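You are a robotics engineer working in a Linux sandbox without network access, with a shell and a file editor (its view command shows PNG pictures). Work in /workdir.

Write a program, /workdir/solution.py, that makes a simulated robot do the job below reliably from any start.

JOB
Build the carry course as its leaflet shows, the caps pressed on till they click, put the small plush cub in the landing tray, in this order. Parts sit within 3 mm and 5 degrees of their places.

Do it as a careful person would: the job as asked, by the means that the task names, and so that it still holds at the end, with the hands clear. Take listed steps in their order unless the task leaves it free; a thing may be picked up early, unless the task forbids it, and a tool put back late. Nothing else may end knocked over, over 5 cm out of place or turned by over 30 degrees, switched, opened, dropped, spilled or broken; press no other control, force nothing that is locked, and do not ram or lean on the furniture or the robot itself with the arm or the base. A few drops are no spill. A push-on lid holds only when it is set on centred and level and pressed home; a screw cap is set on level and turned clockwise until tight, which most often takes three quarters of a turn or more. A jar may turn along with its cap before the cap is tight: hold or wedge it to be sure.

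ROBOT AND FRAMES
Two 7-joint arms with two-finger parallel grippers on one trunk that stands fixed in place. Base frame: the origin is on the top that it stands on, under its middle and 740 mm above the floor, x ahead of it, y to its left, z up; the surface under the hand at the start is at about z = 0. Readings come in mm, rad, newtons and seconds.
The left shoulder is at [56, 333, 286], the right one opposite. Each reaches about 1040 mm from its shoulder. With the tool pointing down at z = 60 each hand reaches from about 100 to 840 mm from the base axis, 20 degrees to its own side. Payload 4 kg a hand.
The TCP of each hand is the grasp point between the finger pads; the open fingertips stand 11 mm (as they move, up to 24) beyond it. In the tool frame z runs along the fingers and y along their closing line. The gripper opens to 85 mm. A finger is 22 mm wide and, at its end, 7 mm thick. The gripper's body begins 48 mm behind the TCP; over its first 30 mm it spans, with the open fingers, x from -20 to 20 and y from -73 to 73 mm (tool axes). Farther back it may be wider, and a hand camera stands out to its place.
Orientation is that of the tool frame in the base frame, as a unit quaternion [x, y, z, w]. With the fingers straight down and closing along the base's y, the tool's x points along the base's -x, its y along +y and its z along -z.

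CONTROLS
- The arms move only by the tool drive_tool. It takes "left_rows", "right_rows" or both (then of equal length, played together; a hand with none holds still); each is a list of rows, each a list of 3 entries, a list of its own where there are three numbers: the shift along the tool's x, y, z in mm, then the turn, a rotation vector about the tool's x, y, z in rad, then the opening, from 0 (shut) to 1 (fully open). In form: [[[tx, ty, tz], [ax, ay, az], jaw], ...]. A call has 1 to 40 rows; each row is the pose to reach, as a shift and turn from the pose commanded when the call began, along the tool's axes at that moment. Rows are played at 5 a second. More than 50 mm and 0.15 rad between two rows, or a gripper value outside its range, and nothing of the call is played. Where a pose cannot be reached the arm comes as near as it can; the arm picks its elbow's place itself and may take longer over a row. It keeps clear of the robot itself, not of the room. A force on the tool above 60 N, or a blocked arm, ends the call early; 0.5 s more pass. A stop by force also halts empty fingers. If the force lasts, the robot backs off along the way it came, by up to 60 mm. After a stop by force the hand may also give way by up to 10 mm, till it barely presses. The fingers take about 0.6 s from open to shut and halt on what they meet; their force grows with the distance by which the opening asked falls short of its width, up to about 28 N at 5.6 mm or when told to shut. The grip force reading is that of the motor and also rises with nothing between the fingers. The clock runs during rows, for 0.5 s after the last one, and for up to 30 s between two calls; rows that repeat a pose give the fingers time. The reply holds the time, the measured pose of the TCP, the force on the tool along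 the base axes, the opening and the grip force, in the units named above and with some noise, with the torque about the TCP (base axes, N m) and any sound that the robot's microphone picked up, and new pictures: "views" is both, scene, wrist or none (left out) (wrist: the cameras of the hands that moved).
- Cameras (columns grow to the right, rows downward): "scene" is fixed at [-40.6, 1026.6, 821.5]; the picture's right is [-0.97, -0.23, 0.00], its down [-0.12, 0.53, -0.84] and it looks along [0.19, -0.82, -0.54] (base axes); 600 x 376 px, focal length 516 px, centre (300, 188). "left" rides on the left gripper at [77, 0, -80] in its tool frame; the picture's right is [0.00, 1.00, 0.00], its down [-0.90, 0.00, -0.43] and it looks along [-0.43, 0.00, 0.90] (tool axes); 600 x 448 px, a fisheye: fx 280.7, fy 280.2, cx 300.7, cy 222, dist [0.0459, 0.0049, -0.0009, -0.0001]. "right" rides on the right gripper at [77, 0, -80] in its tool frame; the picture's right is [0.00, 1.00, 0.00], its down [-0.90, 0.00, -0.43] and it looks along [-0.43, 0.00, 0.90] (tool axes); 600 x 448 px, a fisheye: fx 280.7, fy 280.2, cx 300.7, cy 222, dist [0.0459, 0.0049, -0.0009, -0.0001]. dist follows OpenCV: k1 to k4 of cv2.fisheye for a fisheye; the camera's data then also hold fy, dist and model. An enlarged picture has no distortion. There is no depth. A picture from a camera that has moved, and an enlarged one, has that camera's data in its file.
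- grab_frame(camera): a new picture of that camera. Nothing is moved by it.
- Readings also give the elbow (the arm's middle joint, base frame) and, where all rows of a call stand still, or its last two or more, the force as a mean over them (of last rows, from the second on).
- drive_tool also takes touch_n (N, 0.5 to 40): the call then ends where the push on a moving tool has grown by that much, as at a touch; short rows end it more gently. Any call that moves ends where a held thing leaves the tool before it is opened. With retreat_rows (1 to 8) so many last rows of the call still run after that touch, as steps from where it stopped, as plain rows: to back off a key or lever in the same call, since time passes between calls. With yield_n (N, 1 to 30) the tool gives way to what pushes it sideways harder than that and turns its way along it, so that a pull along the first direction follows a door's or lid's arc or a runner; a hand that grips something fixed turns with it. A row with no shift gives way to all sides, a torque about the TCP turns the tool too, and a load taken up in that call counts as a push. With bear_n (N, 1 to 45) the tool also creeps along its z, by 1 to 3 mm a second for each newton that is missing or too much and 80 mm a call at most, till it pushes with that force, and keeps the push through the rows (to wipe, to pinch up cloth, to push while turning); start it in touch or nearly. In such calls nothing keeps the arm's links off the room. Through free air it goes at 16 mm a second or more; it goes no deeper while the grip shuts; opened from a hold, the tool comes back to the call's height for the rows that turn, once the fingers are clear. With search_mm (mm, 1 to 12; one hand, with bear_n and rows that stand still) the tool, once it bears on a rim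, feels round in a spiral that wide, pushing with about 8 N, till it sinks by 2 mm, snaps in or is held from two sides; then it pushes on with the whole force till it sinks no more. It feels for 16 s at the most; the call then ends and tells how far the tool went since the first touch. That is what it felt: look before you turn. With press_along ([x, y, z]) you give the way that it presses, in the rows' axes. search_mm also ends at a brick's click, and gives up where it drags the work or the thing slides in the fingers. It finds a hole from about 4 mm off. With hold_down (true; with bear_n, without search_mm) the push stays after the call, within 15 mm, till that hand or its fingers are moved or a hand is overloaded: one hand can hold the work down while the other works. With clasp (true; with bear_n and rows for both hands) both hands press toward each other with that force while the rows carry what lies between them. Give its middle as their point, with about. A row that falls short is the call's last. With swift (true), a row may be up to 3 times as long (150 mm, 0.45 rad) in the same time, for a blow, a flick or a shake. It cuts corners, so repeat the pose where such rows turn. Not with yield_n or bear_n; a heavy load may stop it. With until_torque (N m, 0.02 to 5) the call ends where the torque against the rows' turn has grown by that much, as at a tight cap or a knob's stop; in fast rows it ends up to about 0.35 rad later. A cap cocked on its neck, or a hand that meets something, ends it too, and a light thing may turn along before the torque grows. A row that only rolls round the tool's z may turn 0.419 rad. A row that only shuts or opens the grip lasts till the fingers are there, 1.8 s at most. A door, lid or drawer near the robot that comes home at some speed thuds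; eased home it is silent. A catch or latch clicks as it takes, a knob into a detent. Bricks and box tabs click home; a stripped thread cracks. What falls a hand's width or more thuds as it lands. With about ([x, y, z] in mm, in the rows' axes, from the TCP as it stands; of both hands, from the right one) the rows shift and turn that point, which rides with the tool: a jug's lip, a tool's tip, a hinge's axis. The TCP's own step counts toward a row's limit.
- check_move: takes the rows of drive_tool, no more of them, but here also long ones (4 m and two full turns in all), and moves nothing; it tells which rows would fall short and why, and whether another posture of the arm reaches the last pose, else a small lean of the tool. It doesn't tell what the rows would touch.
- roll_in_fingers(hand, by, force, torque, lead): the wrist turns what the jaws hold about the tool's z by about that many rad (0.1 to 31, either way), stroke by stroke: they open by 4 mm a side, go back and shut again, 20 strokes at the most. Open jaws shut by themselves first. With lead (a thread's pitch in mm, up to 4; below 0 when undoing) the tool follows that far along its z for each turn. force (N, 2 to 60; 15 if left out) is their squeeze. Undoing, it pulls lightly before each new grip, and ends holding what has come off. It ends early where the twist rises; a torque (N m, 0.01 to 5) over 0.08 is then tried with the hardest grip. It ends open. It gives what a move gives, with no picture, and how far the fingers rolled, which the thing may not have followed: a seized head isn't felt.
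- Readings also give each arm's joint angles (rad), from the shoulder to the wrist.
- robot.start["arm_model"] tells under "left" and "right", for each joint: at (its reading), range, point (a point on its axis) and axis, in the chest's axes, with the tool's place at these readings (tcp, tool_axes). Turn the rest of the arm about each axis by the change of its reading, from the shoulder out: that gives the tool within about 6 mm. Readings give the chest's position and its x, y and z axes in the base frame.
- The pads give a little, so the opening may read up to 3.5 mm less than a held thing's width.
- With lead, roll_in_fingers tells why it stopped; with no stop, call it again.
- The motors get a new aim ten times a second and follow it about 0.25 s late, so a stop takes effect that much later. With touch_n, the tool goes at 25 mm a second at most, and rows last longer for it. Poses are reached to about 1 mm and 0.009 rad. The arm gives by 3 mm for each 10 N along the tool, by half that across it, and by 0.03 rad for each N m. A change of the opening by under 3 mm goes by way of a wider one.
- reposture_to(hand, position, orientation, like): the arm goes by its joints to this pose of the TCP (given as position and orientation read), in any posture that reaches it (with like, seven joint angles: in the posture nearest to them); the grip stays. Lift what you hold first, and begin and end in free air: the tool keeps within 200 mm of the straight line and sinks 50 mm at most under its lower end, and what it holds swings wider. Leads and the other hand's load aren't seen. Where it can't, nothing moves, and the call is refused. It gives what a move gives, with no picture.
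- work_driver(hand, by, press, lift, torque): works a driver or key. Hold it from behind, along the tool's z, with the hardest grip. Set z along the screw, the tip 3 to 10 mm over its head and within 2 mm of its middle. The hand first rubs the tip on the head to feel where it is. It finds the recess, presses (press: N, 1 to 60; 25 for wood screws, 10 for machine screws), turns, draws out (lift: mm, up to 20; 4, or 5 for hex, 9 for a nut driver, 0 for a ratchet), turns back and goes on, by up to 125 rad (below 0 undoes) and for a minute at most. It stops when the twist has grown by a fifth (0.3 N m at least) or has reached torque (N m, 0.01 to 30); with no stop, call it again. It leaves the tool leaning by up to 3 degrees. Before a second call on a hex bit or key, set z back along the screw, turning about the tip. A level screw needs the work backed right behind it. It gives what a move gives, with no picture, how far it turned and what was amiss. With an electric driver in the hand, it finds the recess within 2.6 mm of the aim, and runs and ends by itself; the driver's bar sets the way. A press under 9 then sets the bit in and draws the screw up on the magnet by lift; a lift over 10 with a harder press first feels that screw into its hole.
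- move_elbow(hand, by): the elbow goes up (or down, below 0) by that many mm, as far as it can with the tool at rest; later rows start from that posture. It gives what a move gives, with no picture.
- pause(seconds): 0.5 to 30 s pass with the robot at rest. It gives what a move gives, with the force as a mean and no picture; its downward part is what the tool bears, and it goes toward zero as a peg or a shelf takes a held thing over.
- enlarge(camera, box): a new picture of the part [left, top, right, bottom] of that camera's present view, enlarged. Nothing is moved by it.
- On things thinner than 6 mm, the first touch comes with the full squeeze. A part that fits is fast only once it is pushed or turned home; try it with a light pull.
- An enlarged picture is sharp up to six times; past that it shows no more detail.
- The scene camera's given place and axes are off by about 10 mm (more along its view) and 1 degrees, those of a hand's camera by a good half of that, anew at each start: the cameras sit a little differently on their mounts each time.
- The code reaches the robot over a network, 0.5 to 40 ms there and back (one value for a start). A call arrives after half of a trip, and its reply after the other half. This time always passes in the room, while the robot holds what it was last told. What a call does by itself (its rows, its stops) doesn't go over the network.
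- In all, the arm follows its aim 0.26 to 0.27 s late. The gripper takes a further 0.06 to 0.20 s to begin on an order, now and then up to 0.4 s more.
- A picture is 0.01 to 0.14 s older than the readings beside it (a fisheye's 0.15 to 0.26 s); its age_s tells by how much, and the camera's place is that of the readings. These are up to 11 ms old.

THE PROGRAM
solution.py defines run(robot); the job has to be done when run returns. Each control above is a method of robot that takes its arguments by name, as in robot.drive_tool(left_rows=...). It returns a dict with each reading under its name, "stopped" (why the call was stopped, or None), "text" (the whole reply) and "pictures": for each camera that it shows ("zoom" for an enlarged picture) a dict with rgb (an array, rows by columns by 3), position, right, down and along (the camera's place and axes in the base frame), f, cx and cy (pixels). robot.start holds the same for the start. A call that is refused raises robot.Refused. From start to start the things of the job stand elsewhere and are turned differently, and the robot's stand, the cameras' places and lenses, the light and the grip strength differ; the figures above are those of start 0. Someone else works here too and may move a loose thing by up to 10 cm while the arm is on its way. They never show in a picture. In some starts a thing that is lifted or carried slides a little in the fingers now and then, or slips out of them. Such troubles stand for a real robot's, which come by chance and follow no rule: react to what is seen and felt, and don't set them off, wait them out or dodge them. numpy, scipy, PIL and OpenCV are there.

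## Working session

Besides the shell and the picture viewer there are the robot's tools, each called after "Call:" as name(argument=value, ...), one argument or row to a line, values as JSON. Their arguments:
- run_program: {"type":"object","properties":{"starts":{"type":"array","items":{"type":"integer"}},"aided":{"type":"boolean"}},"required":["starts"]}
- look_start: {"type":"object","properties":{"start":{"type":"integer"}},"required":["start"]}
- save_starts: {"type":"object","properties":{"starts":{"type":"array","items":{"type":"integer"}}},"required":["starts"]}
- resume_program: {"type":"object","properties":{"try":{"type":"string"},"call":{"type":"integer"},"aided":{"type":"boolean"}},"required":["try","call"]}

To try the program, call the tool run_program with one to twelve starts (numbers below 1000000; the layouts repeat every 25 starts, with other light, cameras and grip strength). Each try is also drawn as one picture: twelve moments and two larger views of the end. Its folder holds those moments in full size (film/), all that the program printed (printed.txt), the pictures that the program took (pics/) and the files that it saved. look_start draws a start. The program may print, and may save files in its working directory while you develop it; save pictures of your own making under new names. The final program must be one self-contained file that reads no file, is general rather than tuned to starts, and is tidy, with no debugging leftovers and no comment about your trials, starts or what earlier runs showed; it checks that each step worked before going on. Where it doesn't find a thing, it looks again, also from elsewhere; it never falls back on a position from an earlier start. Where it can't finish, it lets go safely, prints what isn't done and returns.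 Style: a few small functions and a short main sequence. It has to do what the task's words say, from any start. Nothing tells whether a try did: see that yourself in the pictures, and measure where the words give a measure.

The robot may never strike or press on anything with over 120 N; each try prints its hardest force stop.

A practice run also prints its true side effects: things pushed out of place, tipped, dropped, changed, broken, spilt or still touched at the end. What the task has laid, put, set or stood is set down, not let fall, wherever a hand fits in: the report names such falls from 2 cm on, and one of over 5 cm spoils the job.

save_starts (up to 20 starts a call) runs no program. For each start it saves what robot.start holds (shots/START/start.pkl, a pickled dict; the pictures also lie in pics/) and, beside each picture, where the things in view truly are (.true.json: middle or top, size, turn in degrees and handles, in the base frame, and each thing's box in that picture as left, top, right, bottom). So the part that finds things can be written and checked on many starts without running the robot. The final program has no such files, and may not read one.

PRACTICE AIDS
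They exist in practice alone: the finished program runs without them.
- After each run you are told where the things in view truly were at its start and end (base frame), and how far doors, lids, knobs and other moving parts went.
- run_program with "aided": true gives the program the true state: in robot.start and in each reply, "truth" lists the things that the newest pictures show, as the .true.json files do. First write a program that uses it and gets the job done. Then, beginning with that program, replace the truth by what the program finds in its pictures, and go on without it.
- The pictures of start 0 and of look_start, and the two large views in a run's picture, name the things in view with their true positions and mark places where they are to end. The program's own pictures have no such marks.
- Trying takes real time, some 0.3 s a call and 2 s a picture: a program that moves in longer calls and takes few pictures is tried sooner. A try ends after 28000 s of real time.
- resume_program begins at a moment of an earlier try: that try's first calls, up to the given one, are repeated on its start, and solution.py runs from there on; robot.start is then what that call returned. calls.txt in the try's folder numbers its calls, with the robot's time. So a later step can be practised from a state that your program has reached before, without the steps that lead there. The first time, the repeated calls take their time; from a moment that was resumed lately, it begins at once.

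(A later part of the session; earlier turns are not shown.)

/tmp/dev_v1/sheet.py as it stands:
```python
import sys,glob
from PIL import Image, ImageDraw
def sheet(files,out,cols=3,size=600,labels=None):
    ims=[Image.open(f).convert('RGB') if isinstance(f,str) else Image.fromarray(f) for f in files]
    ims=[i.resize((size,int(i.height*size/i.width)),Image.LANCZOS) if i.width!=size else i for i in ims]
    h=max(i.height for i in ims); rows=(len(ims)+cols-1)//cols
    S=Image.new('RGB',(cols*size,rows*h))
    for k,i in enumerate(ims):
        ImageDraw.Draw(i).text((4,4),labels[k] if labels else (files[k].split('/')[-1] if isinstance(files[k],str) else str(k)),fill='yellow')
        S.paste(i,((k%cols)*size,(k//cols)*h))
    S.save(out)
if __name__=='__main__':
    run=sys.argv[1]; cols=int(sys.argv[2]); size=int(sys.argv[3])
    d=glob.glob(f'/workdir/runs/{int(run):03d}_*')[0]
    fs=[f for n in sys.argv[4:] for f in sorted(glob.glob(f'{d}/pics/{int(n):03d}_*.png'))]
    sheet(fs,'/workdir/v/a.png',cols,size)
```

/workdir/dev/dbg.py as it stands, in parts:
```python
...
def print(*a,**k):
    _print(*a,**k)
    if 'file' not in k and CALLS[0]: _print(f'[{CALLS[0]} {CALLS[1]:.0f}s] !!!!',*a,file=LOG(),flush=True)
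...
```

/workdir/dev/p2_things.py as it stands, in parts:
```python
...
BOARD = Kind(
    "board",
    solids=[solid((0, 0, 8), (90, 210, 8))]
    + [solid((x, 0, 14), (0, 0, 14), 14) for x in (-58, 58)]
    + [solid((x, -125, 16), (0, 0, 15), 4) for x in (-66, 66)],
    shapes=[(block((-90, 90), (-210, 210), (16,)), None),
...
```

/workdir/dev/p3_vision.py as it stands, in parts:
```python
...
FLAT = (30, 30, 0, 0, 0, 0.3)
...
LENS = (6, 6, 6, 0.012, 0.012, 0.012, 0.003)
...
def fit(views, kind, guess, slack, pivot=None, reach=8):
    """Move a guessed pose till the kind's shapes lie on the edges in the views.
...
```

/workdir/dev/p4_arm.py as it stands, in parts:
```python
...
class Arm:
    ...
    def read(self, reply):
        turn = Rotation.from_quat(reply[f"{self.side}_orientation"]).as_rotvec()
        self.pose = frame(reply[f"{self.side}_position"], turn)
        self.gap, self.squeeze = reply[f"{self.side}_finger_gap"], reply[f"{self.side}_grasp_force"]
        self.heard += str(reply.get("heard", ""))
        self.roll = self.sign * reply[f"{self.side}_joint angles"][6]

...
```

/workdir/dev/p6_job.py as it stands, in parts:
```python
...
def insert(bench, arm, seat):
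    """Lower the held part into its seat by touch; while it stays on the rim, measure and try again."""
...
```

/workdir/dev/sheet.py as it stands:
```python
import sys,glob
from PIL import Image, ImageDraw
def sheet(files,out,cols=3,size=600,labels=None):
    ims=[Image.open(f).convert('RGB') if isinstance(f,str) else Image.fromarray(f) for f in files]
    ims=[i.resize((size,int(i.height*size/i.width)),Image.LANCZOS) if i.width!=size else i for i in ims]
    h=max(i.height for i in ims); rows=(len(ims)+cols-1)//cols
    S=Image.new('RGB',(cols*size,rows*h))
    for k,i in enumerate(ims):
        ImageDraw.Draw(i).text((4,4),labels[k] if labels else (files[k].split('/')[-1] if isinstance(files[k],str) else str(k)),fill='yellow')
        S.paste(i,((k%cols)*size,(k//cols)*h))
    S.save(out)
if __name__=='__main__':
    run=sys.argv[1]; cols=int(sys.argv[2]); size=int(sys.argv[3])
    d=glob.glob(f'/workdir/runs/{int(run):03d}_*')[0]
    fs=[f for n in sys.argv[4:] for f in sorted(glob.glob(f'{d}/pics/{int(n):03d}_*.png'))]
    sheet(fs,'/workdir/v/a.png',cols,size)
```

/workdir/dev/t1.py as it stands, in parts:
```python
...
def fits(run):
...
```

View /workdir/start0/pics/000_scene.png

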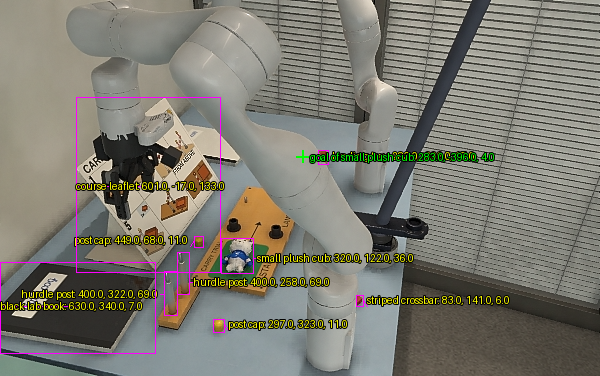

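```bash
cd /workdir; cat > dev/t7.py <<'EOF'
exec(open('dev/t1.py').read())
for run in ('018_start40','018_start27','018_start32','018_start86','018_start28','018_start31','018_start33','018_start35','018_start37','018_start38','018_start39','018_start41','015_start30','015_start54','015_start59'):
    for e in fits(run):
        if e['kind']!='board': continue
        V=e['views'](); c=e['cam']; out=[]
        for mode in ('8','16','8+8','16+6','20+8+4'):
            c.error=np.zeros(7); p=e['guesses'][0]; t=time.time()
            for r in mode.split('+'):
                p,s=fit(V,BOARD,p,FLAT+LENS,reach=int(r))
            out.append(f'{mode}: {s:.2f} {p[0,3]:.1f},{p[1,3]:.1f}')
        print(run,' | '.join(out),np.round(c.error*[1,1,1,1e3,1e3,1e3,1e3],1),flush=True)
EOF
python3 dev/t7.py
```

```text
018_start40 8: 0.92 320.0,0.5 | 16: 0.92 320.0,0.5 | 8+8: 0.92 320.0,0.5 | 16+6: 0.92 320.0,0.5 | 20+8+4: 0.92 320.0,0.5 [-0.5  2.7  6.7  8.2  2.  -6.  -5.6]
018_start40 8: 0.58 321.2,-1.5 | 16: 0.87 319.5,-0.1 | 8+8: 0.86 319.5,-0.1 | 16+6: 0.87 319.5,-0.1 | 20+8+4: 0.86 319.5,-0.1 [-5.4  3.6  9.7  3.1 -6.9  6.1 -4. ]
018_start27 8: 0.55 322.7,3.0 | 16: 0.91 318.8,0.2 | 8+8: 0.91 318.7,0.2 | 16+6: 0.91 318.8,0.2 | 20+8+4: 0.91 318.7,0.2 [ 0.7  9.   6.2  0.9  9.5  2.7 -4.7]
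018_start27 8: 0.90 319.5,-0.4 | 16: 0.89 319.5,-0.4 | 8+8: 0.89 319.5,-0.5 | 16+6: 0.89 319.5,-0.5 | 20+8+4: 0.90 319.5,-0.5 [ 6.4  1.5  4.7 -1.3 -3.7  3.2 -3.8]
018_start32 8: 0.92 321.3,-0.2 | 16: 0.92 321.3,-0.2 | 8+8: 0.92 321.3,-0.1 | 16+6: 0.92 321.3,-0.1 | 20+8+4: 0.92 321.3,-0.1 [-1.   2.7  1.  -5.9 -7.8  1.9 -4.8]
018_start32 8: 0.91 320.8,0.7 | 16: 0.91 320.8,0.7 | 8+8: 0.90 320.8,0.7 | 16+6: 0.90 320.8,0.7 | 20+8+4: 0.91 320.8,0.7 [-5.3  2.7 -2.   7.6 -0.1  1.6 -4.6]
018_start86 8: 0.92 320.1,0.3 | 16: 0.92 320.1,0.3 | 8+8: 0.92 320.1,0.3 | 16+6: 0.92 320.1,0.3 | 20+8+4: 0.92 320.1,0.3 [ -2.3   1.4  -3.5  -7.8  10.2 -15.4  -6.2]
018_start86 8: 0.87 319.4,-0.6 | 16: 0.87 319.4,-0.6 | 8+8: 0.87 319.4,-0.6 | 16+6: 0.88 319.4,-0.6 | 20+8+4: 0.87 319.4,-0.6 [ 5.8 -2.8 16.6 -5.1 -3.9  6.8 -2.8]
018_start28 8: 0.90 221.0,-0.8 | 16: 0.90 221.0,-0.8 | 8+8: 0.90 221.0,-0.8 | 16+6: 0.90 221.0,-0.8 | 20+8+4: 0.90 221.0,-0.8 [-5.1  0.5  4.  -2.6  0.1 -6.7 -4. ]
018_start28 8: 0.87 220.7,0.2 | 16: 0.87 220.7,0.2 | 8+8: 0.87 220.7,0.2 | 16+6: 0.87 220.7,0.2 | 20+8+4: 0.86 220.7,0.2 [-3.5  1.6  5.1  7.6 -5.3  6.  -2.2]
018_start31 8: 0.92 321.0,-0.3 | 16: 0.92 321.0,-0.3 | 8+8: 0.92 321.0,-0.3 | 16+6: 0.92 321.0,-0.3 | 20+8+4: 0.92 321.0,-0.3 [-0.5 -2.3 -0.4 -1.  -1.6  7.6 -4.3]
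018_start31 8: 0.90 320.6,0.5 | 16: 0.90 320.6,0.5 | 8+8: 0.90 320.6,0.5 | 16+6: 0.90 320.6,0.5 | 20+8+4: 0.90 320.6,0.5 [ -0.7  -4.6 -10.7   3.5 -14.5   2.6  -3.1]
018_start33 8: 0.91 320.5,-1.4 | 16: 0.91 320.5,-1.4 | 8+8: 0.91 320.5,-1.4 | 16+6: 0.91 320.5,-1.4 | 20+8+4: 0.91 320.5,-1.4 [ 6.6 -8.3  1.7 -3.1 -0.4 -6.7 -6.6]
018_start33 8: 0.91 320.6,-0.1 | 16: 0.91 320.6,-0.1 | 8+8: 0.91 320.6,-0.1 | 16+6: 0.91 320.6,-0.1 | 20+8+4: 0.91 320.6,-0.1 [ -0.2  -1.5 -14.3  -1.    9.7  10.   -1.9]
018_start35 8: 0.92 320.4,0.8 | 16: 0.92 320.4,0.8 | 8+8: 0.92 320.4,0.8 | 16+6: 0.92 320.4,0.8 | 20+8+4: 0.92 320.4,0.8 [ -1.7   1.5 -10.1  -7.7   6.8  -0.9  -4.8]
018_start35 8: 0.90 319.9,0.2 | 16: 0.90 319.9,0.2 | 8+8: 0.90 319.9,0.2 | 16+6: 0.90 319.9,0.2 | 20+8+4: 0.90 319.9,0.2 [ 2.  -3.3  1.7 -4.   4.   4.4 -3. ]
018_start37 8: 0.91 319.3,-0.0 | 16: 0.91 319.3,-0.0 | 8+8: 0.91 319.3,-0.0 | 16+6: 0.91 319.3,-0.0 | 20+8+4: 0.92 319.3,-0.0 [  1.6  -2.2   7.3  -3.4  -0.2 -12.1  -3.3]
018_start37 8: 0.89 320.3,-0.4 | 16: 0.90 320.3,-0.4 | 8+8: 0.89 320.3,-0.4 | 16+6: 0.89 320.3,-0.4 | 20+8+4: 0.90 320.3,-0.4 [-4.  -5.   6.3  3.1  9.3 -6.9 -2.1]
018_start38 8: 0.92 321.6,-0.3 | 16: 0.92 321.6,-0.3 | 8+8: 0.92 321.6,-0.3 | 16+6: 0.92 321.6,-0.3 | 20+8+4: 0.92 321.6,-0.3 [ -0.   -0.4   3.6 -11.2   1.8   6.   -4.2]
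018_start38 8: 0.88 320.9,0.6 | 16: 0.88 320.9,0.6 | 8+8: 0.88 320.9,0.6 | 16+6: 0.88 320.9,0.6 | 20+8+4: 0.88 320.9,0.6 [ 3.9  3.   0.3 -3.7 -4.7  6.5 -2.6]
018_start39 8: 0.91 318.8,-0.3 | 16: 0.91 318.8,-0.3 | 8+8: 0.91 318.8,-0.3 | 16+6: 0.91 318.8,-0.3 | 20+8+4: 0.91 318.8,-0.3 [-4.5  1.  -0.5  1.2  8.1  3.3 -7.4]
018_start39 8: 0.91 319.3,-0.6 | 16: 0.91 319.3,-0.6 | 8+8: 0.91 319.3,-0.6 | 16+6: 0.91 319.3,-0.6 | 20+8+4: 0.91 319.3,-0.6 [-3.6 -0.5 -7.9 -1.  -0.  -2.8 -3.6]
018_start41 8: 0.89 320.6,0.8 | 16: 0.89 320.6,0.8 | 8+8: 0.89 320.6,0.8 | 16+6: 0.89 320.6,0.8 | 20+8+4: 0.89 320.6,0.8 [-6.7  1.6  0.6  3.4 -5.4 -3.8 -6.6]
018_start41 8: 0.76 320.1,0.4 | 16: 0.91 319.7,1.0 | 8+8: 0.90 319.7,1.0 | 16+6: 0.90 319.7,1.0 | 20+8+4: 0.90 319.7,1.0 [-4.8  4.  -1.4 -5.  -3.9  2.8 -3.4]
015_start30 8: 0.92 320.3,0.4 | 16: 0.92 320.3,0.4 | 8+8: 0.92 320.3,0.4 | 16+6: 0.92 320.3,0.4 | 20+8+4: 0.92 320.3,0.4 [-1.6 -0.4 -3.   1.7  2.6 -6.6 -6.3]
015_start30 8: 0.89 319.9,0.4 | 16: 0.89 319.9,0.4 | 8+8: 0.89 319.9,0.4 | 16+6: 0.89 319.9,0.4 | 20+8+4: 0.89 319.9,0.4 [-2.1  0.7 -0.8  9.  -3.6  4.9 -3.5]
015_start54 8: 0.93 319.6,-1.0 | 16: 0.93 319.6,-1.0 | 8+8: 0.92 319.6,-1.0 | 16+6: 0.92 319.6,-1.0 | 20+8+4: 0.92 319.6,-1.0 [-1.4  1.1 -8.9  3.8 15.2 -1.4 -4.4]
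015_start54 8: 0.91 320.5,-0.5 | 16: 0.90 320.5,-0.5 | 8+8: 0.90 320.5,-0.5 | 16+6: 0.90 320.5,-0.5 | 20+8+4: 0.90 320.5,-0.5 [ -1.3   2.5   2.5   9.2 -14.2  17.5  -2.9]
015_start59 8: 0.81 219.5,-1.0 | 16: 0.90 219.3,-1.0 | 8+8: 0.91 219.3,-1.0 | 16+6: 0.91 219.3,-1.0 | 20+8+4: 0.91 219.3,-1.0 [ 0.7  5.2 -0.6 -4.8  7.   0.2 -4. ]
015_start59 8: 0.86 220.2,-0.1 | 16: 0.86 220.2,-0.1 | 8+8: 0.86 220.3,-0.1 | 16+6: 0.86 220.3,-0.1 | 20+8+4: 0.86 220.3,-0.1 [-8.5 -2.1  1.   9.1  0.2 -2.4 -3.7]
```

```bash
cd /workdir; cut -c1-200 runs/018_start27/log.txt | sed -n 1,60p; echo; cat runs/018_start27/printed.txt | tail; ls runs/018_start27
```

```text
[8 19s] sight leaflet (510.0,-6.0,0.0 y-2.0 t0.0)
[10 21s] sight board (328.6,6.6,0.0 y-0.0 t0.0)
[16 30s]    drive right {'touch_n': 8} [328.8, 118.6, 169.4] F [0.1, -0.6, 0.4] gap 85.2  
[21 35s]    drive right {'touch_n': 8} [329.5, 5.7, 100.9] F [0.0, 0.1, -0.6] gap 85.2  
[26 40s]    drive right {'touch_n': 8} [329.1, -63.9, 200.1] F [-0.1, 0.5, -0.2] gap 85.2  
[28 41s] calibrated right (322.7,3.0,0.0 y-0.8 t0.0) 0.54 [4.91, 3.33, 3.29, -7.48, -6.69, 13.46, 2.37] [1.31, 1.41, 1.5]
[36 56s] sight leaflet (507.0,-12.0,0.0 y-2.0 t0.0)
[38 58s] sight board (323.3,4.6,0.0 y0.3 t0.0)
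[44 67s]    drive left {'touch_n': 8} [325.1, -105.6, 168.6] F [0.0, -0.1, 0.5] gap 85.2  
[49 72s]    drive left {'touch_n': 8} [323.4, 5.3, 98.8] F [-0.9, -0.2, 0.3] gap 85.2  
[54 78s]    drive left {'touch_n': 8} [324.1, 74.4, 199.7] F [0.3, 0.2, 1.2] gap 85.2  
[56 79s] calibrated left (319.5,-0.4,0.0 y0.0 t0.0) 0.89 [6.44, 1.6, 4.42, -1.09, -3.71, 3.42, -2.86] [1.08, 1.13, 1.18]
[62 86s] sight post holder (400.1,290.6,0.0 y90.1 t0.0)
[64 87s] sight crossbar (66.1,163.6,0.0 y61.4 t0.0)
[64 87s] sight cap (442.6,108.5,0.0 y-0.0 t0.0)
[64 87s] sight cap (242.9,403.4,0.0 y-0.0 t0.0)
[64 87s] sight cub (321.0,126.0,16.0 y96.0 t0.0)
[66 91s]   first post (400.1,258.6,4.0 y90.1 t0.0) (397.9,260.4,5.1 y90.1 t2.0) 0.77
[70 95s] located post (399.6,257.9,3.9 y90.1 t0.1) 0.8 (399.7,257.7,4.0 y90.1 t0.0) 0.79
[70 95s] offers [('right', 60, 2.0), ('left', 60, 0.6)]
[71 95s] chosen left 0.56 (399.7,257.7,100.0 y90.1 t0.0) (377.5,-0.4,112.0 y120.0 t0.0) 38
[75 102s]    drive left {'touch_n': 8} [400.6, 257.7, 184.3] F [-0.6, 0.0, 0.0] gap 38.2  
[77 103s] measure post (399.7,257.7,4.0 y90.1 t0.0) -> (399.4,257.3,4.0 y90.1 t0.0) 0.86
[78 104s]    drive left {'touch_n': 6} [398.9, 257.7, 168.1] F [-0.3, -0.6, 0.3] gap 38.3  
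[79 108s]    drive left {'touch_n': 4} [401.4, 257.4, 102.3] F [0.4, -0.9, -0.4] gap 38.1  
[81 110s] measure post (399.4,257.3,4.0 y90.1 t0.0) -> (399.6,257.2,4.0 y90.1 t0.0) 0.84
[82 111s] gripped (401.3,257.4,102.5 y90.0 t0.2) 15.9 36.1 -1.65
[83 113s] !!!! the post is not in the fingers; trying again
[84 114s]    drive right {} [290.2, -480.3, 350.1] F [-0.4, 0.5, 0.4] gap 85.2 row 1 (left hand): the held thing left the tool; the commanded pose i 
[84 114s] !!!! Stopped: the right arm did not get through. Not done: post, post, crossbar, cap, cap, tray, cub

the post is not in the fingers; trying again
Stopped: the right arm did not get through. Not done: post, post, crossbar, cap, cap, tray, cub
calls.txt
film
film.png
fits.pkl
log.txt
pics
printed.txt
solution.py
```

```bash
cd /workdir; cut -c1-200 runs/018_start32/log.txt | sed -n 20,110p
```

```text
[72 99s] offers [('right', 60, 2.0), ('left', 60, 0.6)]
[73 99s] chosen left 0.56 (401.5,258.6,100.0 y90.1 t0.0) (378.8,0.6,112.0 y119.9 t0.0) 38
[77 106s]    drive left {'touch_n': 8} [403.6, 257.8, 184.2] F [0.4, 1.1, 0.2] gap 37.5  
[79 107s] measure post (401.5,258.6,4.0 y90.1 t0.0) -> (400.9,258.4,4.0 y90.1 t0.0) 0.83
[80 109s]    drive left {'touch_n': 6} [401.3, 257.8, 169.8] F [-0.3, -0.7, 0.0] gap 37.5  
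[81 113s]    drive left {'touch_n': 4} [402.0, 258.3, 100.2] F [0.2, 0.2, 0.0] gap 37.5  
[83 114s] measure post (400.9,258.4,4.0 y90.1 t0.0) -> (400.9,258.1,4.0 y90.1 t0.0) 0.75
[84 115s] gripped (401.8,258.3,100.4 y89.8 t0.3) 15.9 28.5 -0.94
[88 121s]    drive left {'touch_n': 8} [378.0, 2.9, 158.7] F [-0.5, 0.3, -0.9] gap 8.2  
[90 122s] measure post (378.0,2.7,62.3 y120.1 t0.1) -> (370.8,18.7,48.8 y119.9 t11.9) 0.77
[91 124s]    drive left {'touch_n': 6} [377.9, 3.6, 157.9] F [-0.4, 1.0, -0.1] gap 8.2 row 3 (left hand): the force on the tool changed by as much as was as 
[91 124s] entry (375.7,5.4,126.8 y119.6 t11.8) (377.9,3.6,157.9 y119.7 t7.3)
[92 126s]    drive left {'touch_n': 6} [379.6, 1.1, 152.1] F [0.6, 0.7, -0.7] gap 8.2 row 8 (left hand): the force on the tool changed by as much as was as 
[95 128s] measure post (376.9,2.7,48.2 y119.7 t0.5) -> (367.1,19.9,50.5 y119.5 t11.7) 0.73
[96 131s]    drive left {'touch_n': 6} [373.6, 5.4, 155.2] F [-0.8, -0.1, -0.5] gap 8.2 row 2 (left hand): the force on the tool changed by as much as was as 
[96 131s] entry (375.0,7.0,125.1 y119.6 t23.1) (373.6,5.4,155.2 y119.5 t20.4)
[97 133s]    drive left {'touch_n': 6} [373.4, 5.4, 149.9] F [0.2, 0.5, -0.1] gap 8.2 row 8 (left hand): the force on the tool changed by as much as was as 
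[100 135s] measure post (380.3,1.4,48.0 y119.7 t0.3) -> (371.7,18.3,34.4 y119.5 t10.6) 0.69
[101 137s]    drive left {'touch_n': 6} [373.2, 13.2, 165.6] F [-1.0, 1.6, 0.5] gap 8.2  
[102 138s] entry (373.2,11.2,138.3 y119.6 t34.0) (373.1,11.0,165.0 y119.4 t33.8)
[103 140s]    drive left {'touch_n': 6} [375.5, 10.0, 152.9] F [-0.1, -0.3, -0.3] gap 8.2 row 10 (left hand): the force on the tool changed by as much as was a 
[104 142s]    drive left {'touch_n': 12} [375.8, 9.2, 146.9] F [-0.5, 0.0, 0.6] gap 8.2 row 8 (left hand): the force on the tool changed by as much as was as 
[107 144s] measure post (379.0,-0.8,48.7 y119.6 t0.3) -> (378.3,0.7,51.0 y119.6 t0.4) 0.67
[108 146s]    drive left {'touch_n': 6} [375.1, 9.4, 162.5] F [-0.5, 0.7, -0.7] gap 8.2  
[108 146s] entry (375.0,9.8,135.5 y119.6 t33.9) (375.1,9.4,162.5 y119.4 t34.2)
[109 149s]    drive left {'touch_n': 6} [376.1, 9.4, 145.9] F [0.3, -0.3, -0.6] gap 8.2 row 11 (left hand): the force on the tool changed by as much as was a 
[110 151s]    drive left {'touch_n': 12} [377.5, 7.5, 144.1] F [0.1, -0.7, 0.4] gap 8.2 row 6 (left hand): the force on the tool changed by as much as was as 
[113 153s] measure post (379.6,-0.4,48.4 y119.7 t0.2) -> (356.7,40.3,39.9 y119.2 t23.4) 0.74
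[114 156s]    drive left {'touch_n': 6} [370.6, 15.3, 172.4] F [0.4, 0.5, -1.9] gap 8.2  
[115 156s] entry (370.0,16.9,147.3 y119.6 t57.5) (370.2,16.3,172.3 y119.6 t50.8)
[116 158s]    drive left {'touch_n': 6} [370.7, 16.6, 170.2] F [0.5, 0.5, 0.7] gap 8.2 row 5 (left hand): the force on the tool changed by as much as was as 
[119 160s] measure post (371.8,14.5,37.7 y119.7 t6.7) -> (370.8,11.9,37.8 y119.8 t6.1) 0.9
[120 162s]    drive left {'touch_n': 6} [370.2, 16.1, 170.0] F [-0.5, 0.2, 0.4] gap 8.2 row 2 (left hand): the force on the tool changed by as much as was as 
[120 162s] entry (368.5,16.3,147.3 y119.6 t56.7) (370.2,16.1,170.0 y119.6 t50.6)
[121 164s]    drive left {'touch_n': 6} [371.1, 15.9, 170.0] F [-0.3, 0.0, 0.5] gap 8.2 row 4 (left hand): the force on the tool changed by as much as was as 
[124 166s] measure post (372.8,12.8,39.5 y119.7 t5.9) -> (371.8,13.2,40.2 y119.8 t6.3) 0.85
[125 168s]    drive left {'touch_n': 6} [371.5, 12.9, 169.6] F [-0.6, -1.1, -0.1] gap 8.2 row 2 (left hand): the force on the tool changed by as much as was as 
[125 168s] entry (368.5,14.4,146.7 y119.6 t57.0) (371.5,12.9,169.6 y119.5 t50.9)
[126 169s]    drive left {'touch_n': 6} [370.7, 13.7, 169.7] F [0.8, -0.1, 1.2] gap 8.2 row 4 (left hand): the force on the tool changed by as much as was as 
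[129 171s] measure post (371.4,10.4,37.9 y119.7 t6.2) -> (370.2,12.9,38.5 y119.7 t7.6) 0.8
[130 173s]    drive left {'touch_n': 6} [372.7, 13.7, 169.4] F [-1.2, -0.2, 3.5] gap 8.2  
[133 176s] entry (369.4,14.3,146.0 y119.6 t58.4) (370.5,14.7,169.9 y118.9 t51.1)
[134 177s]    drive left {'touch_n': 6} [370.6, 13.3, 169.4] F [-0.6, 0.2, 3.4] gap 8.2 row 4 (left hand): the force on the tool changed by as much as was as 
[137 179s] measure post (372.1,10.1,38.3 y119.3 t6.9) -> (371.5,12.6,38.7 y119.3 t8.0) 0.87
[138 181s]    drive left {'touch_n': 6} [374.3, 12.9, 169.0] F [-0.3, 0.0, 0.8] gap 8.2 row 2 (left hand): the force on the tool changed by as much as was as 
[138 181s] entry (371.2,15.6,145.6 y119.7 t59.6) (374.3,12.9,169.0 y118.9 t52.1)
[139 182s]    drive left {'touch_n': 6} [374.8, 13.1, 168.9] F [-0.7, 0.9, 0.7] gap 8.2 row 3 (left hand): the force on the tool changed by as much as was as 
[142 184s] measure post (375.3,11.1,38.9 y119.0 t7.2) -> (373.7,13.0,39.4 y119.1 t8.4) 0.85
[143 186s]    drive left {'touch_n': 6} [376.9, 12.3, 169.0] F [-0.7, -0.8, 3.9] gap 8.2 row 2 (left hand): the force on the tool changed by as much as was as 
[143 186s] entry (369.6,17.6,145.1 y119.7 t60.8) (376.9,12.3,169.0 y118.8 t52.5)
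[144 188s]    drive left {'touch_n': 6} [378.0, 11.9, 168.7] F [-0.5, -0.4, -0.3] gap 8.2 row 4 (left hand): the force on the tool changed by as much as was as 
[147 190s] measure post (375.2,11.8,39.1 y119.0 t8.0) -> (374.0,14.2,39.0 y119.0 t9.7) 0.87
[148 191s]    drive left {'touch_n': 6} [378.3, 13.2, 169.5] F [-0.2, -0.9, -1.0] gap 8.2  
[148 191s] entry (366.7,17.7,145.2 y119.6 t62.6) (378.3,13.2,169.5 y118.7 t53.0)
[149 192s]    drive left {'touch_n': 6} [378.2, 13.4, 168.4] F [-1.2, 1.7, 2.1] gap 8.2 row 4 (left hand): the force on the tool changed by as much as was as 
[150 193s] !!!! the left arm did not get through; trying again
[154 197s] measure post (375.5,13.2,77.3 y119.0 t9.5) -> (374.3,15.1,78.5 y119.0 t10.2) 0.78
[155 202s]    drive left {'touch_n': 4} [379.1, 11.9, 168.2] F [-0.7, 0.8, -0.5] gap 8.2 row 16 (left hand): the force on the tool changed by as much as was a 
[157 204s]    drive left {'touch_n': 15} [377.2, 19.7, 175.2] F [0.0, -0.1, -0.2] gap 21.9  
[163 215s] sight crossbar (314.8,363.1,0.0 y79.5 t0.0)
[163 215s] sight cap (444.2,98.0,0.0 y-0.0 t0.0)
[163 215s] sight cap (451.6,245.0,0.0 y-0.0 t0.0)
[163 215s] sight cub (321.0,129.0,16.0 y96.0 t0.0)
[165 218s]   first post (378.8,0.6,16.0 y119.9 t0.0) (376.9,-1.7,21.7 y119.9 t1.7) 0.11
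[167 219s]   first post (402.5,259.5,4.0 y90.1 t0.0) (399.5,262.0,5.5 y90.2 t6.3) 0.1
[169 220s]   first post (402.4,323.5,4.0 y90.1 t0.0) (399.9,327.9,6.0 y90.1 t3.4) 0.79
[173 224s] located post (401.9,323.9,1.7 y90.1 t0.3) 0.8 (401.8,323.3,4.0 y90.1 t0.0) 0.77
[173 224s] offers [('right', 59, 6.5), ('left', 41, 6.3)]
[174 224s] chosen left 6.34 (401.8,320.4,101.8 y-89.9 t12.0) (376.3,2.0,113.8 y149.9 t12.0) 38
[178 231s]    drive left {'touch_n': 8} [402.1, 301.2, 184.2] F [0.8, 0.3, -0.4] gap 37.6  
[180 232s] measure post (401.8,323.3,4.0 y90.1 t0.0) -> (400.6,322.5,4.0 y90.1 t0.0) 0.94
[181 233s]    drive left {'touch_n': 6} [400.4, 304.2, 170.2] F [0.9, 0.4, -0.2] gap 37.6  
[184 239s]    drive left {'touch_n': 4} [400.2, 319.7, 103.0] F [-0.1, -0.1, -0.5] gap 37.6  
[186 240s] measure post (400.6,322.5,4.0 y90.1 t0.0) -> (400.4,322.8,4.0 y90.1 t0.0) 0.8
[187 241s] gripped (400.3,319.5,103.2 y-89.9 t11.8) 15.7 28.7 -0.13
[191 248s]    drive left {'touch_n': 8} [374.9, 1.9, 164.9] F [0.0, 0.6, -0.3] gap 15.7  
[193 250s] measure post (377.7,0.1,65.7 y-30.2 t0.1) -> (377.1,1.8,65.4 y-30.2 t0.2) 0.86
[193 250s] !!!! the post does not go into its place; trying again
[197 254s] measure post (377.4,1.6,105.7 y-30.2 t0.3) -> (377.1,1.6,105.7 y-30.2 t0.2) 0.85
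[200 259s]    drive left {'touch_n': 8} [178.6, 1.8, 144.8] F [-0.1, 0.1, -0.7] gap 15.7  
[201 263s]    drive left {'touch_n': 4} [179.2, 3.0, 99.2] F [-0.1, 1.0, 0.5] gap 15.7 row 17 (left hand): the force on the tool changed by as much as was a 
[203 266s]    drive left {'touch_n': 15} [177.8, 12.6, 147.3] F [-0.5, -0.2, -0.9] gap 30.1  
[209 274s] sight crossbar (314.7,363.1,0.0 y79.6 t0.0)
[209 274s] sight cap (444.2,97.8,0.0 y-0.0 t0.0)
[209 274s] sight cap (451.4,244.6,0.0 y-0.0 t0.0)
[209 274s] sight cub (321.0,129.0,16.0 y96.0 t0.0)
[211 278s]   first post (378.8,0.6,16.0 y-30.1 t0.0) (376.8,-2.0,21.8 y-30.1 t2.5) 0.12
[213 279s]   first post (402.5,259.5,4.0 y90.1 t0.0) (399.3,262.0,4.7 y90.2 t5.9) 0.12
[215 280s]   first post (402.4,323.5,4.0 y90.1 t0.0) (399.6,328.1,6.3 y90.2 t6.4) 0.1
[217 282s]   first post (430.7,246.0,8.0 y92.0 t90.0) (430.7,244.8,16.0 y90.3 t86.6) 0.35
[219 283s]   first post (427.7,267.0,8.0 y92.0 t90.0) (427.9,363.4,-2.8 y-91.1 t82.6) 0.23
```

```bash
cd /workdir; grep -n -A40 "chosen\|shove" runs/018_start86/log.txt | sed -n '/shove/,$p' | cut -c1-210 | head -70; ls runs/018_start86/pics | tail -30; cat dev/col.py dev/sheet.py
```

```text
104:[228 293s] shove -2.38 (371.1,219.1,41.4 y180.0 t0.0) (426.1,219.1,41.4 y180.0 t0.0)
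105-[232 298s]    drive left {'touch_n': 8} [370.7, 219.1, 100.0] F [0.1, -0.4, -1.1] gap 0.0  
106-[234 300s] measure cap (398.1,219.1,0.0 y-0.0 t0.0) -> (397.4,219.0,0.0 y-0.0 t0.0) 0.61
107-[235 302s]    drive left {'touch_n': 6} [370.6, 219.0, 66.3] F [1.3, 1.2, 0.2] gap 0.0  
108-[236 304s]    drive left {'touch_n': 4} [372.3, 219.1, 41.5] F [0.3, 0.7, 0.0] gap 0.0  
109-[237 306s]    drive left {'touch_n': 25} [380.7, 220.0, 42.5] F [-1.1, 0.0, 0.4] gap 0.0 row 10 (left hand): the force on the tool changed by as much as was a 
110-[244 314s] sight cap (399.9,221.9,0.0 y-0.0 t0.0)
111-[244 314s] sight cub (321.0,126.0,16.0 y96.0 t0.0)
112-[246 317s]   first cap (399.0,222.0,0.0 y-0.0 t0.0) (398.0,221.5,-4.1 y-0.2 t7.8) 0.75
113-[250 321s] located cap (398.9,219.2,1.2 y-0.0 t4.7) 0.68 (400.0,219.1,0.0 y-0.0 t0.0) 0.52
114-[250 321s] offers [('right', 0, None), ('left', 0, None)]
115:[250 321s] shove -4.11 (373.0,219.1,41.4 y180.0 t0.0) (428.0,219.1,41.4 y180.0 t0.0)
116-[254 326s]    drive left {'touch_n': 8} [373.5, 218.2, 103.1] F [-0.1, -0.2, -0.1] gap 0.2  
117-[256 328s] measure cap (400.0,219.1,0.0 y-0.0 t0.0) -> (398.3,219.1,0.0 y-0.0 t0.0) 0.79
118-[257 330s]    drive left {'touch_n': 6} [374.2, 217.7, 65.8] F [-0.1, -0.4, -0.6] gap 0.2  
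119-[259 333s]    drive left {'touch_n': 4} [372.4, 219.2, 41.1] F [-0.3, 0.6, 0.0] gap 0.2  
120-[260 335s]    drive left {'touch_n': 25} [381.3, 219.7, 41.7] F [-1.1, -0.5, -0.4] gap 0.2 row 10 (left hand): the force on the tool changed by as much as was a 
121-[267 344s] sight cap (400.2,222.6,0.0 y-0.0 t0.0)
122-[267 344s] sight cub (321.0,126.0,16.0 y96.0 t0.0)
123-[269 347s]   first cap (402.0,222.0,0.0 y-0.0 t0.0) (399.3,222.2,-5.0 y-0.1 t8.0) 0.71
124-[273 352s] located cap (399.7,220.6,1.1 y-0.1 t9.1) 0.62 (401.2,219.0,0.0 y-0.0 t0.0) 0.5
125-[273 352s] offers [('right', 1, 51.8), ('left', 1, 52.7)]
126:[274 352s] chosen left 52.75 (401.2,208.9,32.6 y-90.0 t46.0) (266.5,8.3,165.6 y59.8 t46.0) 27
127-[279 360s]    drive left {'touch_n': 8} [400.5, 166.5, 73.4] F [0.1, -0.9, -1.2] gap 26.9  
128-[281 361s] measure cap (401.2,219.0,0.0 y-0.0 t0.0) -> (400.2,219.3,0.0 y-0.0 t0.0) 0.63
129-[282 362s]    drive left {'touch_n': 6} [399.7, 177.2, 64.3] F [0.4, 0.7, 0.4] gap 26.9  
130-[283 365s]    drive left {'touch_n': 4} [399.5, 207.8, 33.3] F [-0.3, -1.1, 2.4] gap 26.9  
131-[285 366s] measure cap (400.2,219.3,0.0 y-0.0 t0.0) -> (399.8,218.9,0.0 y-0.0 t0.0) 0.39
132-[286 368s] gripped (400.2,207.4,33.7 y-90.2 t46.0) 20.4 43.5 0.36
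133-[287 369s]    drive left {} [398.4, 210.4, 53.0] F [-0.1, 0.9, 0.0] gap 0.1 row 6 (left hand): the held thing left the tool; the commanded pose i 
134-[287 369s] !!!! the cap is not in the fingers; trying again
135-[290 374s]    drive left {'touch_n': 15} [398.1, 174.0, 88.9] F [0.1, 0.1, -0.4] gap 14.1  
136-[296 385s] sight cap (400.7,221.0,0.0 y-0.0 t0.0)
137-[296 385s] sight cub (321.0,126.0,16.0 y96.0 t0.0)
138-[298 388s]   first cap (261.4,-0.4,133.0 y149.8 t0.0) (261.4,-0.4,133.0 y149.8 t0.0) 0.0
139-[300 389s]   first cap (402.0,222.0,0.0 y-0.0 t0.0) (399.9,221.1,-6.8 y0.1 t5.7) 0.72
140-[304 393s] located cap (400.9,219.3,1.8 y0.0 t3.1) 0.73 (400.4,218.9,0.0 y-0.0 t0.0) 0.56
141-[304 393s] offers [('right', 0, None), ('left', 0, None)]
142:[304 393s] shove -4.44 (373.4,218.9,41.4 y180.0 t0.0) (428.4,218.9,41.4 y180.0 t0.0)
143-[308 400s]    drive left {'touch_n': 8} [371.8, 219.5, 100.7] F [0.6, 0.0, 0.3] gap 0.1  
144-[310 401s] measure cap (400.4,218.9,0.0 y-0.0 t0.0) -> (399.2,219.1,0.0 y-0.0 t0.0) 0.61
145-[311 403s]    drive left {'touch_n': 6} [373.6, 218.4, 66.2] F [0.4, 0.6, 0.1] gap 0.1  
146-[312 405s]    drive left {'touch_n': 4} [373.3, 218.2, 41.3] F [0.8, -0.1, 0.4] gap 0.1  
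147-[313 408s]    drive left {'touch_n': 25} [383.3, 218.5, 43.4] F [-1.5, 0.0, 1.2] gap 0.1 row 10 (left hand): the force on the tool changed by as much as was a 
148-[320 415s] sight cap (401.0,223.0,0.0 y-0.0 t0.0)
149-[320 415s] sight cub (321.0,126.0,16.0 y96.0 t0.0)
150-[322 418s]   first cap (261.4,-0.4,133.0 y149.8 t0.0) (261.4,-0.4,133.0 y149.8 t0.0) 0.0
151-[324 420s]   first cap (402.0,222.0,0.0 y-0.0 t0.0) (400.4,221.3,-1.8 y-0.3 t8.7) 0.66
152-[328 424s] located cap (401.6,220.8,2.4 y-0.2 t8.9) 0.65 (402.4,218.8,0.0 y-0.0 t0.0) 0.45
153-[328 424s] offers [('right', 4, 25.6), ('left', 18, 23.9)]
154:[329 424s] chosen left 23.86 (403.5,224.0,37.0 y-89.8 t27.8) (268.5,-4.6,166.9 y149.8 t36.0) 37
155-[333 432s]    drive left {'touch_n': 8} [405.4, 252.4, 89.6] F [0.3, -0.5, 0.2] gap 37.2  
156-[335 433s] measure cap (401.6,220.8,2.4 y-0.2 t8.9) -> (401.0,223.0,2.4 y-0.2 t8.9) 0.42
157-[336 435s]    drive left {'touch_n': 6} [405.5, 247.5, 76.7] F [0.1, 1.0, -1.2] gap 37.2  
158-[337 438s]    drive left {'touch_n': 4} [404.1, 232.0, 47.5] F [0.9, -0.5, -0.1] gap 37.8 row 11 (left hand): the force on the tool changed by as much as was a 
159-[337 438s] !!!! the fingers met something on their way to the cap; trying again
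160-[340 442s]    drive left {'touch_n': 15} [405.7, 256.0, 93.2] F [0.3, -0.4, 0.2] gap 52.3  
161-[346 449s] sight cap (400.4,223.2,0.0 y-0.0 t0.0)
162-[346 449s] sight cub (321.0,126.0,16.0 y96.0 t0.0)
163-[348 452s]   first cap (261.4,-0.4,133.0 y149.8 t0.0) (261.4,-0.4,133.0 y149.8 t0.0) 0.0
164-[350 454s]   first cap (402.0,222.0,0.0 y-0.0 t0.0) (399.7,221.5,-3.7 y-0.3 t9.1) 0.71
165-[354 457s] located cap (400.8,221.2,3.6 y-0.3 t10.4) 0.66 (402.4,218.9,0.0 y-0.0 t0.0) 0.4
166:[354 457s] shove -11.09 (374.7,219.7,44.8 y180.0 t0.0) (429.7,219.7,44.8 y180.0 t0.0)
167-[358 462s]    drive left {'touch_n': 8} [376.3, 220.4, 103.1] F [0.3, 0.3, -0.2] gap 0.0  
168-[360 463s] measure cap (400.8,221.2,3.6 y-0.3 t10.4) -> (400.3,219.4,3.6 y0.0 t10.4) 0.55
169-[361 466s]    drive left {'touch_n': 6} [374.9, 220.0, 69.8] F [-0.1, 0.5, 0.0] gap 0.0  
170-[362 467s]    drive left {'touch_n': 4} [375.2, 221.0, 45.2] F [-0.3, -0.4, 0.3] gap 0.0  
171-[363 470s]    drive left {'touch_n': 25} [386.6, 219.7, 45.7] F [-0.3, 0.0, 0.1] gap 0.0 row 10 (left hand): the force on the tool changed by as much as was a 
172-[370 478s] sight cap (402.9,223.3,0.0 y-0.0 t0.0)
173-[370 478s] sight cub (321.0,126.0,16.0 y96.0 t0.0)
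386_left.json
386_left.png
388_zoom.json
388_zoom.png
390_zoom.json
390_zoom.png
393_zoom.json
393_zoom.png
401_zoom.json
401_zoom.png
411_left.json
411_left.png
413_zoom.json
413_zoom.png
415_zoom.json
415_zoom.png
418_zoom.json
418_zoom.png
427_zoom.json
427_zoom.png
440_left.json
440_left.png
442_zoom.json
442_zoom.png
444_zoom.json
444_zoom.png
447_zoom.json
447_zoom.png
454_zoom.json
454_zoom.png
import sys,pickle,json; sys.path.insert(0,'dev')
from core import *
np.set_printoptions(suppress=True,linewidth=200,precision=2)
def truth(s):
    T={}
    for c in ['scene','left','right']:
        for t in json.load(open(f'shots/{s}/pics/000_{c}.true.json'))['things']:
            if 'centre' in t: T[(t['name'],tuple(t['centre']))]=t
    return list(T.values())
if __name__=='__main__':
  S={}
  for s in range(20):
    d=pickle.load(open(f'shots/{s}/start.pkl','rb')); T=truth(s)
    bx=[t for t in T if 'cub' in t['name']][0]['centre'][0]
    for h in ('left','right'):
        v=View(d['pictures'][h],np.zeros(7))
        X,Y=np.meshgrid(np.arange(150,450,5),np.arange(-450,400,5))
        c=v.colours(v.project(np.stack([X,Y,0*X],-1))).reshape(-1,3); c=c[np.isfinite(c[:,0])]
        c=c[(c.max(1)>50)&(c.min(1)>0.6*c.max(1))]; tab=np.median(c,0)
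        g=np.array([135,150,160])/tab
        S.setdefault('gain',[]).append(g/g.mean()); S.setdefault('tab',[]).append(tab)
        pts={'wood':[(bx+30,-70,16),(bx-25,10,16),(bx+75,30,16),(bx+80,290,24)],'green':[(bx+45,65,16),(bx-42,70,16)],'blue':[(bx-18,135,50)],'head':[(bx-5,100,58)],'table':[(bx-120,0,0),(bx,-260,0),(bx+110,-100,0),(bx+140,200,0)]}
        for t in T:
            x,y,z=t['centre']; a=np.radians(t.get('yaw',0)); u=np.array([-np.sin(a),np.cos(a),0])
            if 'cap' in t['name']: pts.setdefault('cap',[]).append((x,y,14))
            if 'tray' in t['name']: pts['tray']=[(x,y,20)]
            if 'bar' in t['name']: pts['red']=[(x,y,12)]; pts['white']=[np.array([x,y,12])+30*u]
            if 'leaflet' in t['name']: pts['leaf']=[np.array([x,y,20])-89*u+k*np.array([np.cos(a),np.sin(a),0]) for k in (-100,100)]
        for k,P in pts.items():
            uv=v.project(np.array(P,float)); ok=(uv[:,1]<270)&(uv[:,1]>5)&(norm(uv-[300,222],axis=1)<290)
            if not ok.any(): continue
            c=v.colours(uv[ok][None])*g.astype(np.float32)
            S.setdefault(k,[]).extend(cv2.cvtColor(c,cv2.COLOR_RGB2HSV)[0]*[1,100,1])
  for k,a in S.items():
    a=np.array(a)
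    if k=='red': a[:,0]=(a[:,0]+180)%360-180
    print(k,len(a),*[np.percentile(a[:,i],[0,8,50,92,100]).round(2 if k=='gain' else 0) for i in range(3)])
import sys,glob
from PIL import Image, ImageDraw
def sheet(files,out,cols=3,size=600,labels=None):
    ims=[Image.open(f).convert('RGB') if isinstance(f,str) else Image.fromarray(f) for f in files]
    ims=[i.resize((size,int(i.height*size/i.width)),Image.LANCZOS) if i.width!=size else i for i in ims]
    h=max(i.height for i in ims); rows=(len(ims)+cols-1)//cols
    S=Image.new('RGB',(cols*size,rows*h))
    for k,i in enumerate(ims):
        ImageDraw.Draw(i).text((4,4),labels[k] if labels else (files[k].split('/')[-1] if isinstance(files[k],str) else str(k)),fill='yellow')
        S.paste(i,((k%cols)*size,(k//cols)*h))
    S.save(out)
if __name__=='__main__':
    run=sys.argv[1]; cols=int(sys.argv[2]); size=int(sys.argv[3])
    d=glob.glob(f'/workdir/runs/{int(run):03d}_*')[0]
    fs=[f for n in sys.argv[4:] for f in sorted(glob.glob(f'{d}/pics/{int(n):03d}_*.png'))]
    sheet(fs,'/workdir/v/a.png',cols,size)
```

Call:
look_start(
  start=11,
)

```text
time: 0.0
left_position: [521.7, 376.0, 287.6]
left_orientation: [0.0, 1.0, 0.0, 0.0]
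left_force: [-0.6, -0.5, -0.2]
left_ft_torque: [0.01, -0.01, 0.0]
left_finger_gap: 85.4
left_grasp_force: 0.1
left_joint angles: [0.456, 0.473, 0.881, 1.457, -0.365, 1.381, -2.702]
left_elbow: [237.8, 250.3, 659.0]
right_position: [374.0, -39.3, 322.3]
right_orientation: [0.0, 1.0, 0.0, 0.0]
right_force: [0.2, -0.4, -0.1]
right_ft_torque: [0.0, -0.04, 0.01]
right_finger_gap: 85.1
right_grasp_force: 0.0
right_joint angles: [0.665, 0.291, -0.11, 1.466, 0.031, 1.386, 2.367]
right_elbow: [157.2, -262.5, 688.5]
chest position: [-0.1, 0.1, 285.8]
chest axes: [[1.0, -0.0004, 0.0], [0.0004, 1.0, 0.0], [0.0, 0.0, 1.0]]
pictures: runs/019_start11/pics/000_scene.png, runs/019_start11/pics/000_right.png, runs/019_start11/pics/000_left.png
```

```bash
cd /workdir; python3 dev/sheet.py 18 3 500 401 2>/dev/null; python3 - <<'EOF'
import sys; sys.path.insert(0,'dev')
from sheet import sheet
import glob
d='runs/018_start86/pics/'
fs=[glob.glob(d+f'{n:03d}_*.png')[0] for n in (222,224,234,246,285,360) if glob.glob(d+f'{n:03d}_*.png')]
sheet(fs,'v/a.png',3,500)
print(fs)
EOF
cat runs/018_start86/printed.txt; grep -n "cap" runs/018_start86/calls.txt | head -3; tail -30 runs/018_start86/log.txt | cut -c1-200
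```

```text
the cap is not in the fingers; trying again
the fingers met something on their way to the cap; trying again
the fingers met something on their way to the cap; trying again
Stopped: the cap could not be put in its place. Not done: cap, tray, cub
[360 463s] measure cap (400.8,221.2,3.6 y-0.3 t10.4) -> (400.3,219.4,3.6 y0.0 t10.4) 0.55
[361 466s]    drive left {'touch_n': 6} [374.9, 220.0, 69.8] F [-0.1, 0.5, 0.0] gap 0.0  
[362 467s]    drive left {'touch_n': 4} [375.2, 221.0, 45.2] F [-0.3, -0.4, 0.3] gap 0.0  
[363 470s]    drive left {'touch_n': 25} [386.6, 219.7, 45.7] F [-0.3, 0.0, 0.1] gap 0.0 row 10 (left hand): the force on the tool changed by as much as was a 
[370 478s] sight cap (402.9,223.3,0.0 y-0.0 t0.0)
[370 478s] sight cub (321.0,126.0,16.0 y96.0 t0.0)
[372 481s]   first cap (261.4,-0.4,133.0 y149.8 t0.0) (261.4,-0.4,133.0 y149.8 t0.0) 0.0
[374 482s]   first cap (405.0,222.0,0.0 y-0.0 t0.0) (402.8,222.7,-2.1 y-0.1 t10.1) 0.88
[378 486s] located cap (403.5,221.4,5.0 y-0.2 t11.7) 0.71 (405.1,218.8,0.0 y-0.0 t0.0) 0.35
[378 486s] offers [('right', 18, 21.9), ('left', 42, 16.8)]
[379 486s] chosen left 16.79 (406.5,220.7,39.7 y-89.2 t14.3) (267.1,-0.5,167.4 y179.8 t24.0) 37
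[383 493s]    drive left {'touch_n': 8} [411.6, 234.5, 98.0] F [0.1, -0.5, 0.3] gap 37.7  
[385 494s] measure cap (403.5,221.4,5.0 y-0.2 t11.7) -> (403.3,224.2,5.0 y-0.1 t11.7) 0.45
[386 495s]    drive left {'touch_n': 6} [411.0, 234.6, 82.6] F [0.1, 0.4, 0.8] gap 37.7  
[388 499s]    drive left {'touch_n': 4} [406.5, 225.0, 44.9] F [0.1, 0.1, 0.5] gap 37.3 row 12 (left hand): the force on the tool changed by as much as was a 
[388 499s] !!!! the fingers met something on their way to the cap; trying again
[391 504s]    drive left {'touch_n': 15} [410.2, 235.9, 93.1] F [-0.1, 0.5, -0.5] gap 51.4  
[397 512s] sight cap (402.7,223.2,0.0 y-0.0 t0.0)
[397 512s] sight cub (321.0,126.0,16.0 y96.0 t0.0)
[399 515s]   first cap (261.4,-0.4,133.0 y149.8 t0.0) (261.4,-0.4,133.0 y149.8 t0.0) 0.0
[401 516s]   first cap (405.0,222.0,0.0 y-0.0 t0.0) (402.7,222.4,-1.6 y-0.2 t10.0) 0.89
[405 520s] located cap (403.7,221.1,5.2 y-0.2 t10.5) 0.72 (404.9,218.9,0.0 y-0.0 t0.0) 0.37
[405 520s] shove -14.59 (377.3,219.3,46.4 y180.0 t0.0) (432.3,219.3,46.4 y180.0 t0.0)
[409 525s]    drive left {'touch_n': 8} [377.5, 219.4, 109.9] F [0.8, 0.5, -0.3] gap 0.0  
[411 526s] measure cap (403.7,221.1,5.2 y-0.2 t10.5) -> (403.3,221.4,5.2 y0.1 t10.5) 0.58
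[412 528s]    drive left {'touch_n': 6} [377.2, 219.4, 71.7] F [0.9, 0.6, 0.1] gap 0.0  
[413 530s]    drive left {'touch_n': 4} [377.3, 219.2, 46.9] F [0.1, -0.5, -0.1] gap 0.0  
[414 535s]    drive left {'touch_n': 25} [430.0, 219.0, 46.3] F [0.0, -0.5, 0.0] gap 0.0  
[415 535s]    drive left {'touch_n': 25} [432.6, 219.1, 46.5] F [0.0, 0.3, 0.1] gap 0.0  
[416 537s] !!!! Stopped: the cap could not be put in its place. Not done: cap, tray, cubTraceback (most recent call last):
  File "<stdin>", line 6, in <module>
  File "/workdir/dev/sheet.py", line 6, in sheet
    h=max(i.height for i in ims); rows=(len(ims)+cols-1)//cols
ValueError: max() iterable argument is empty
```

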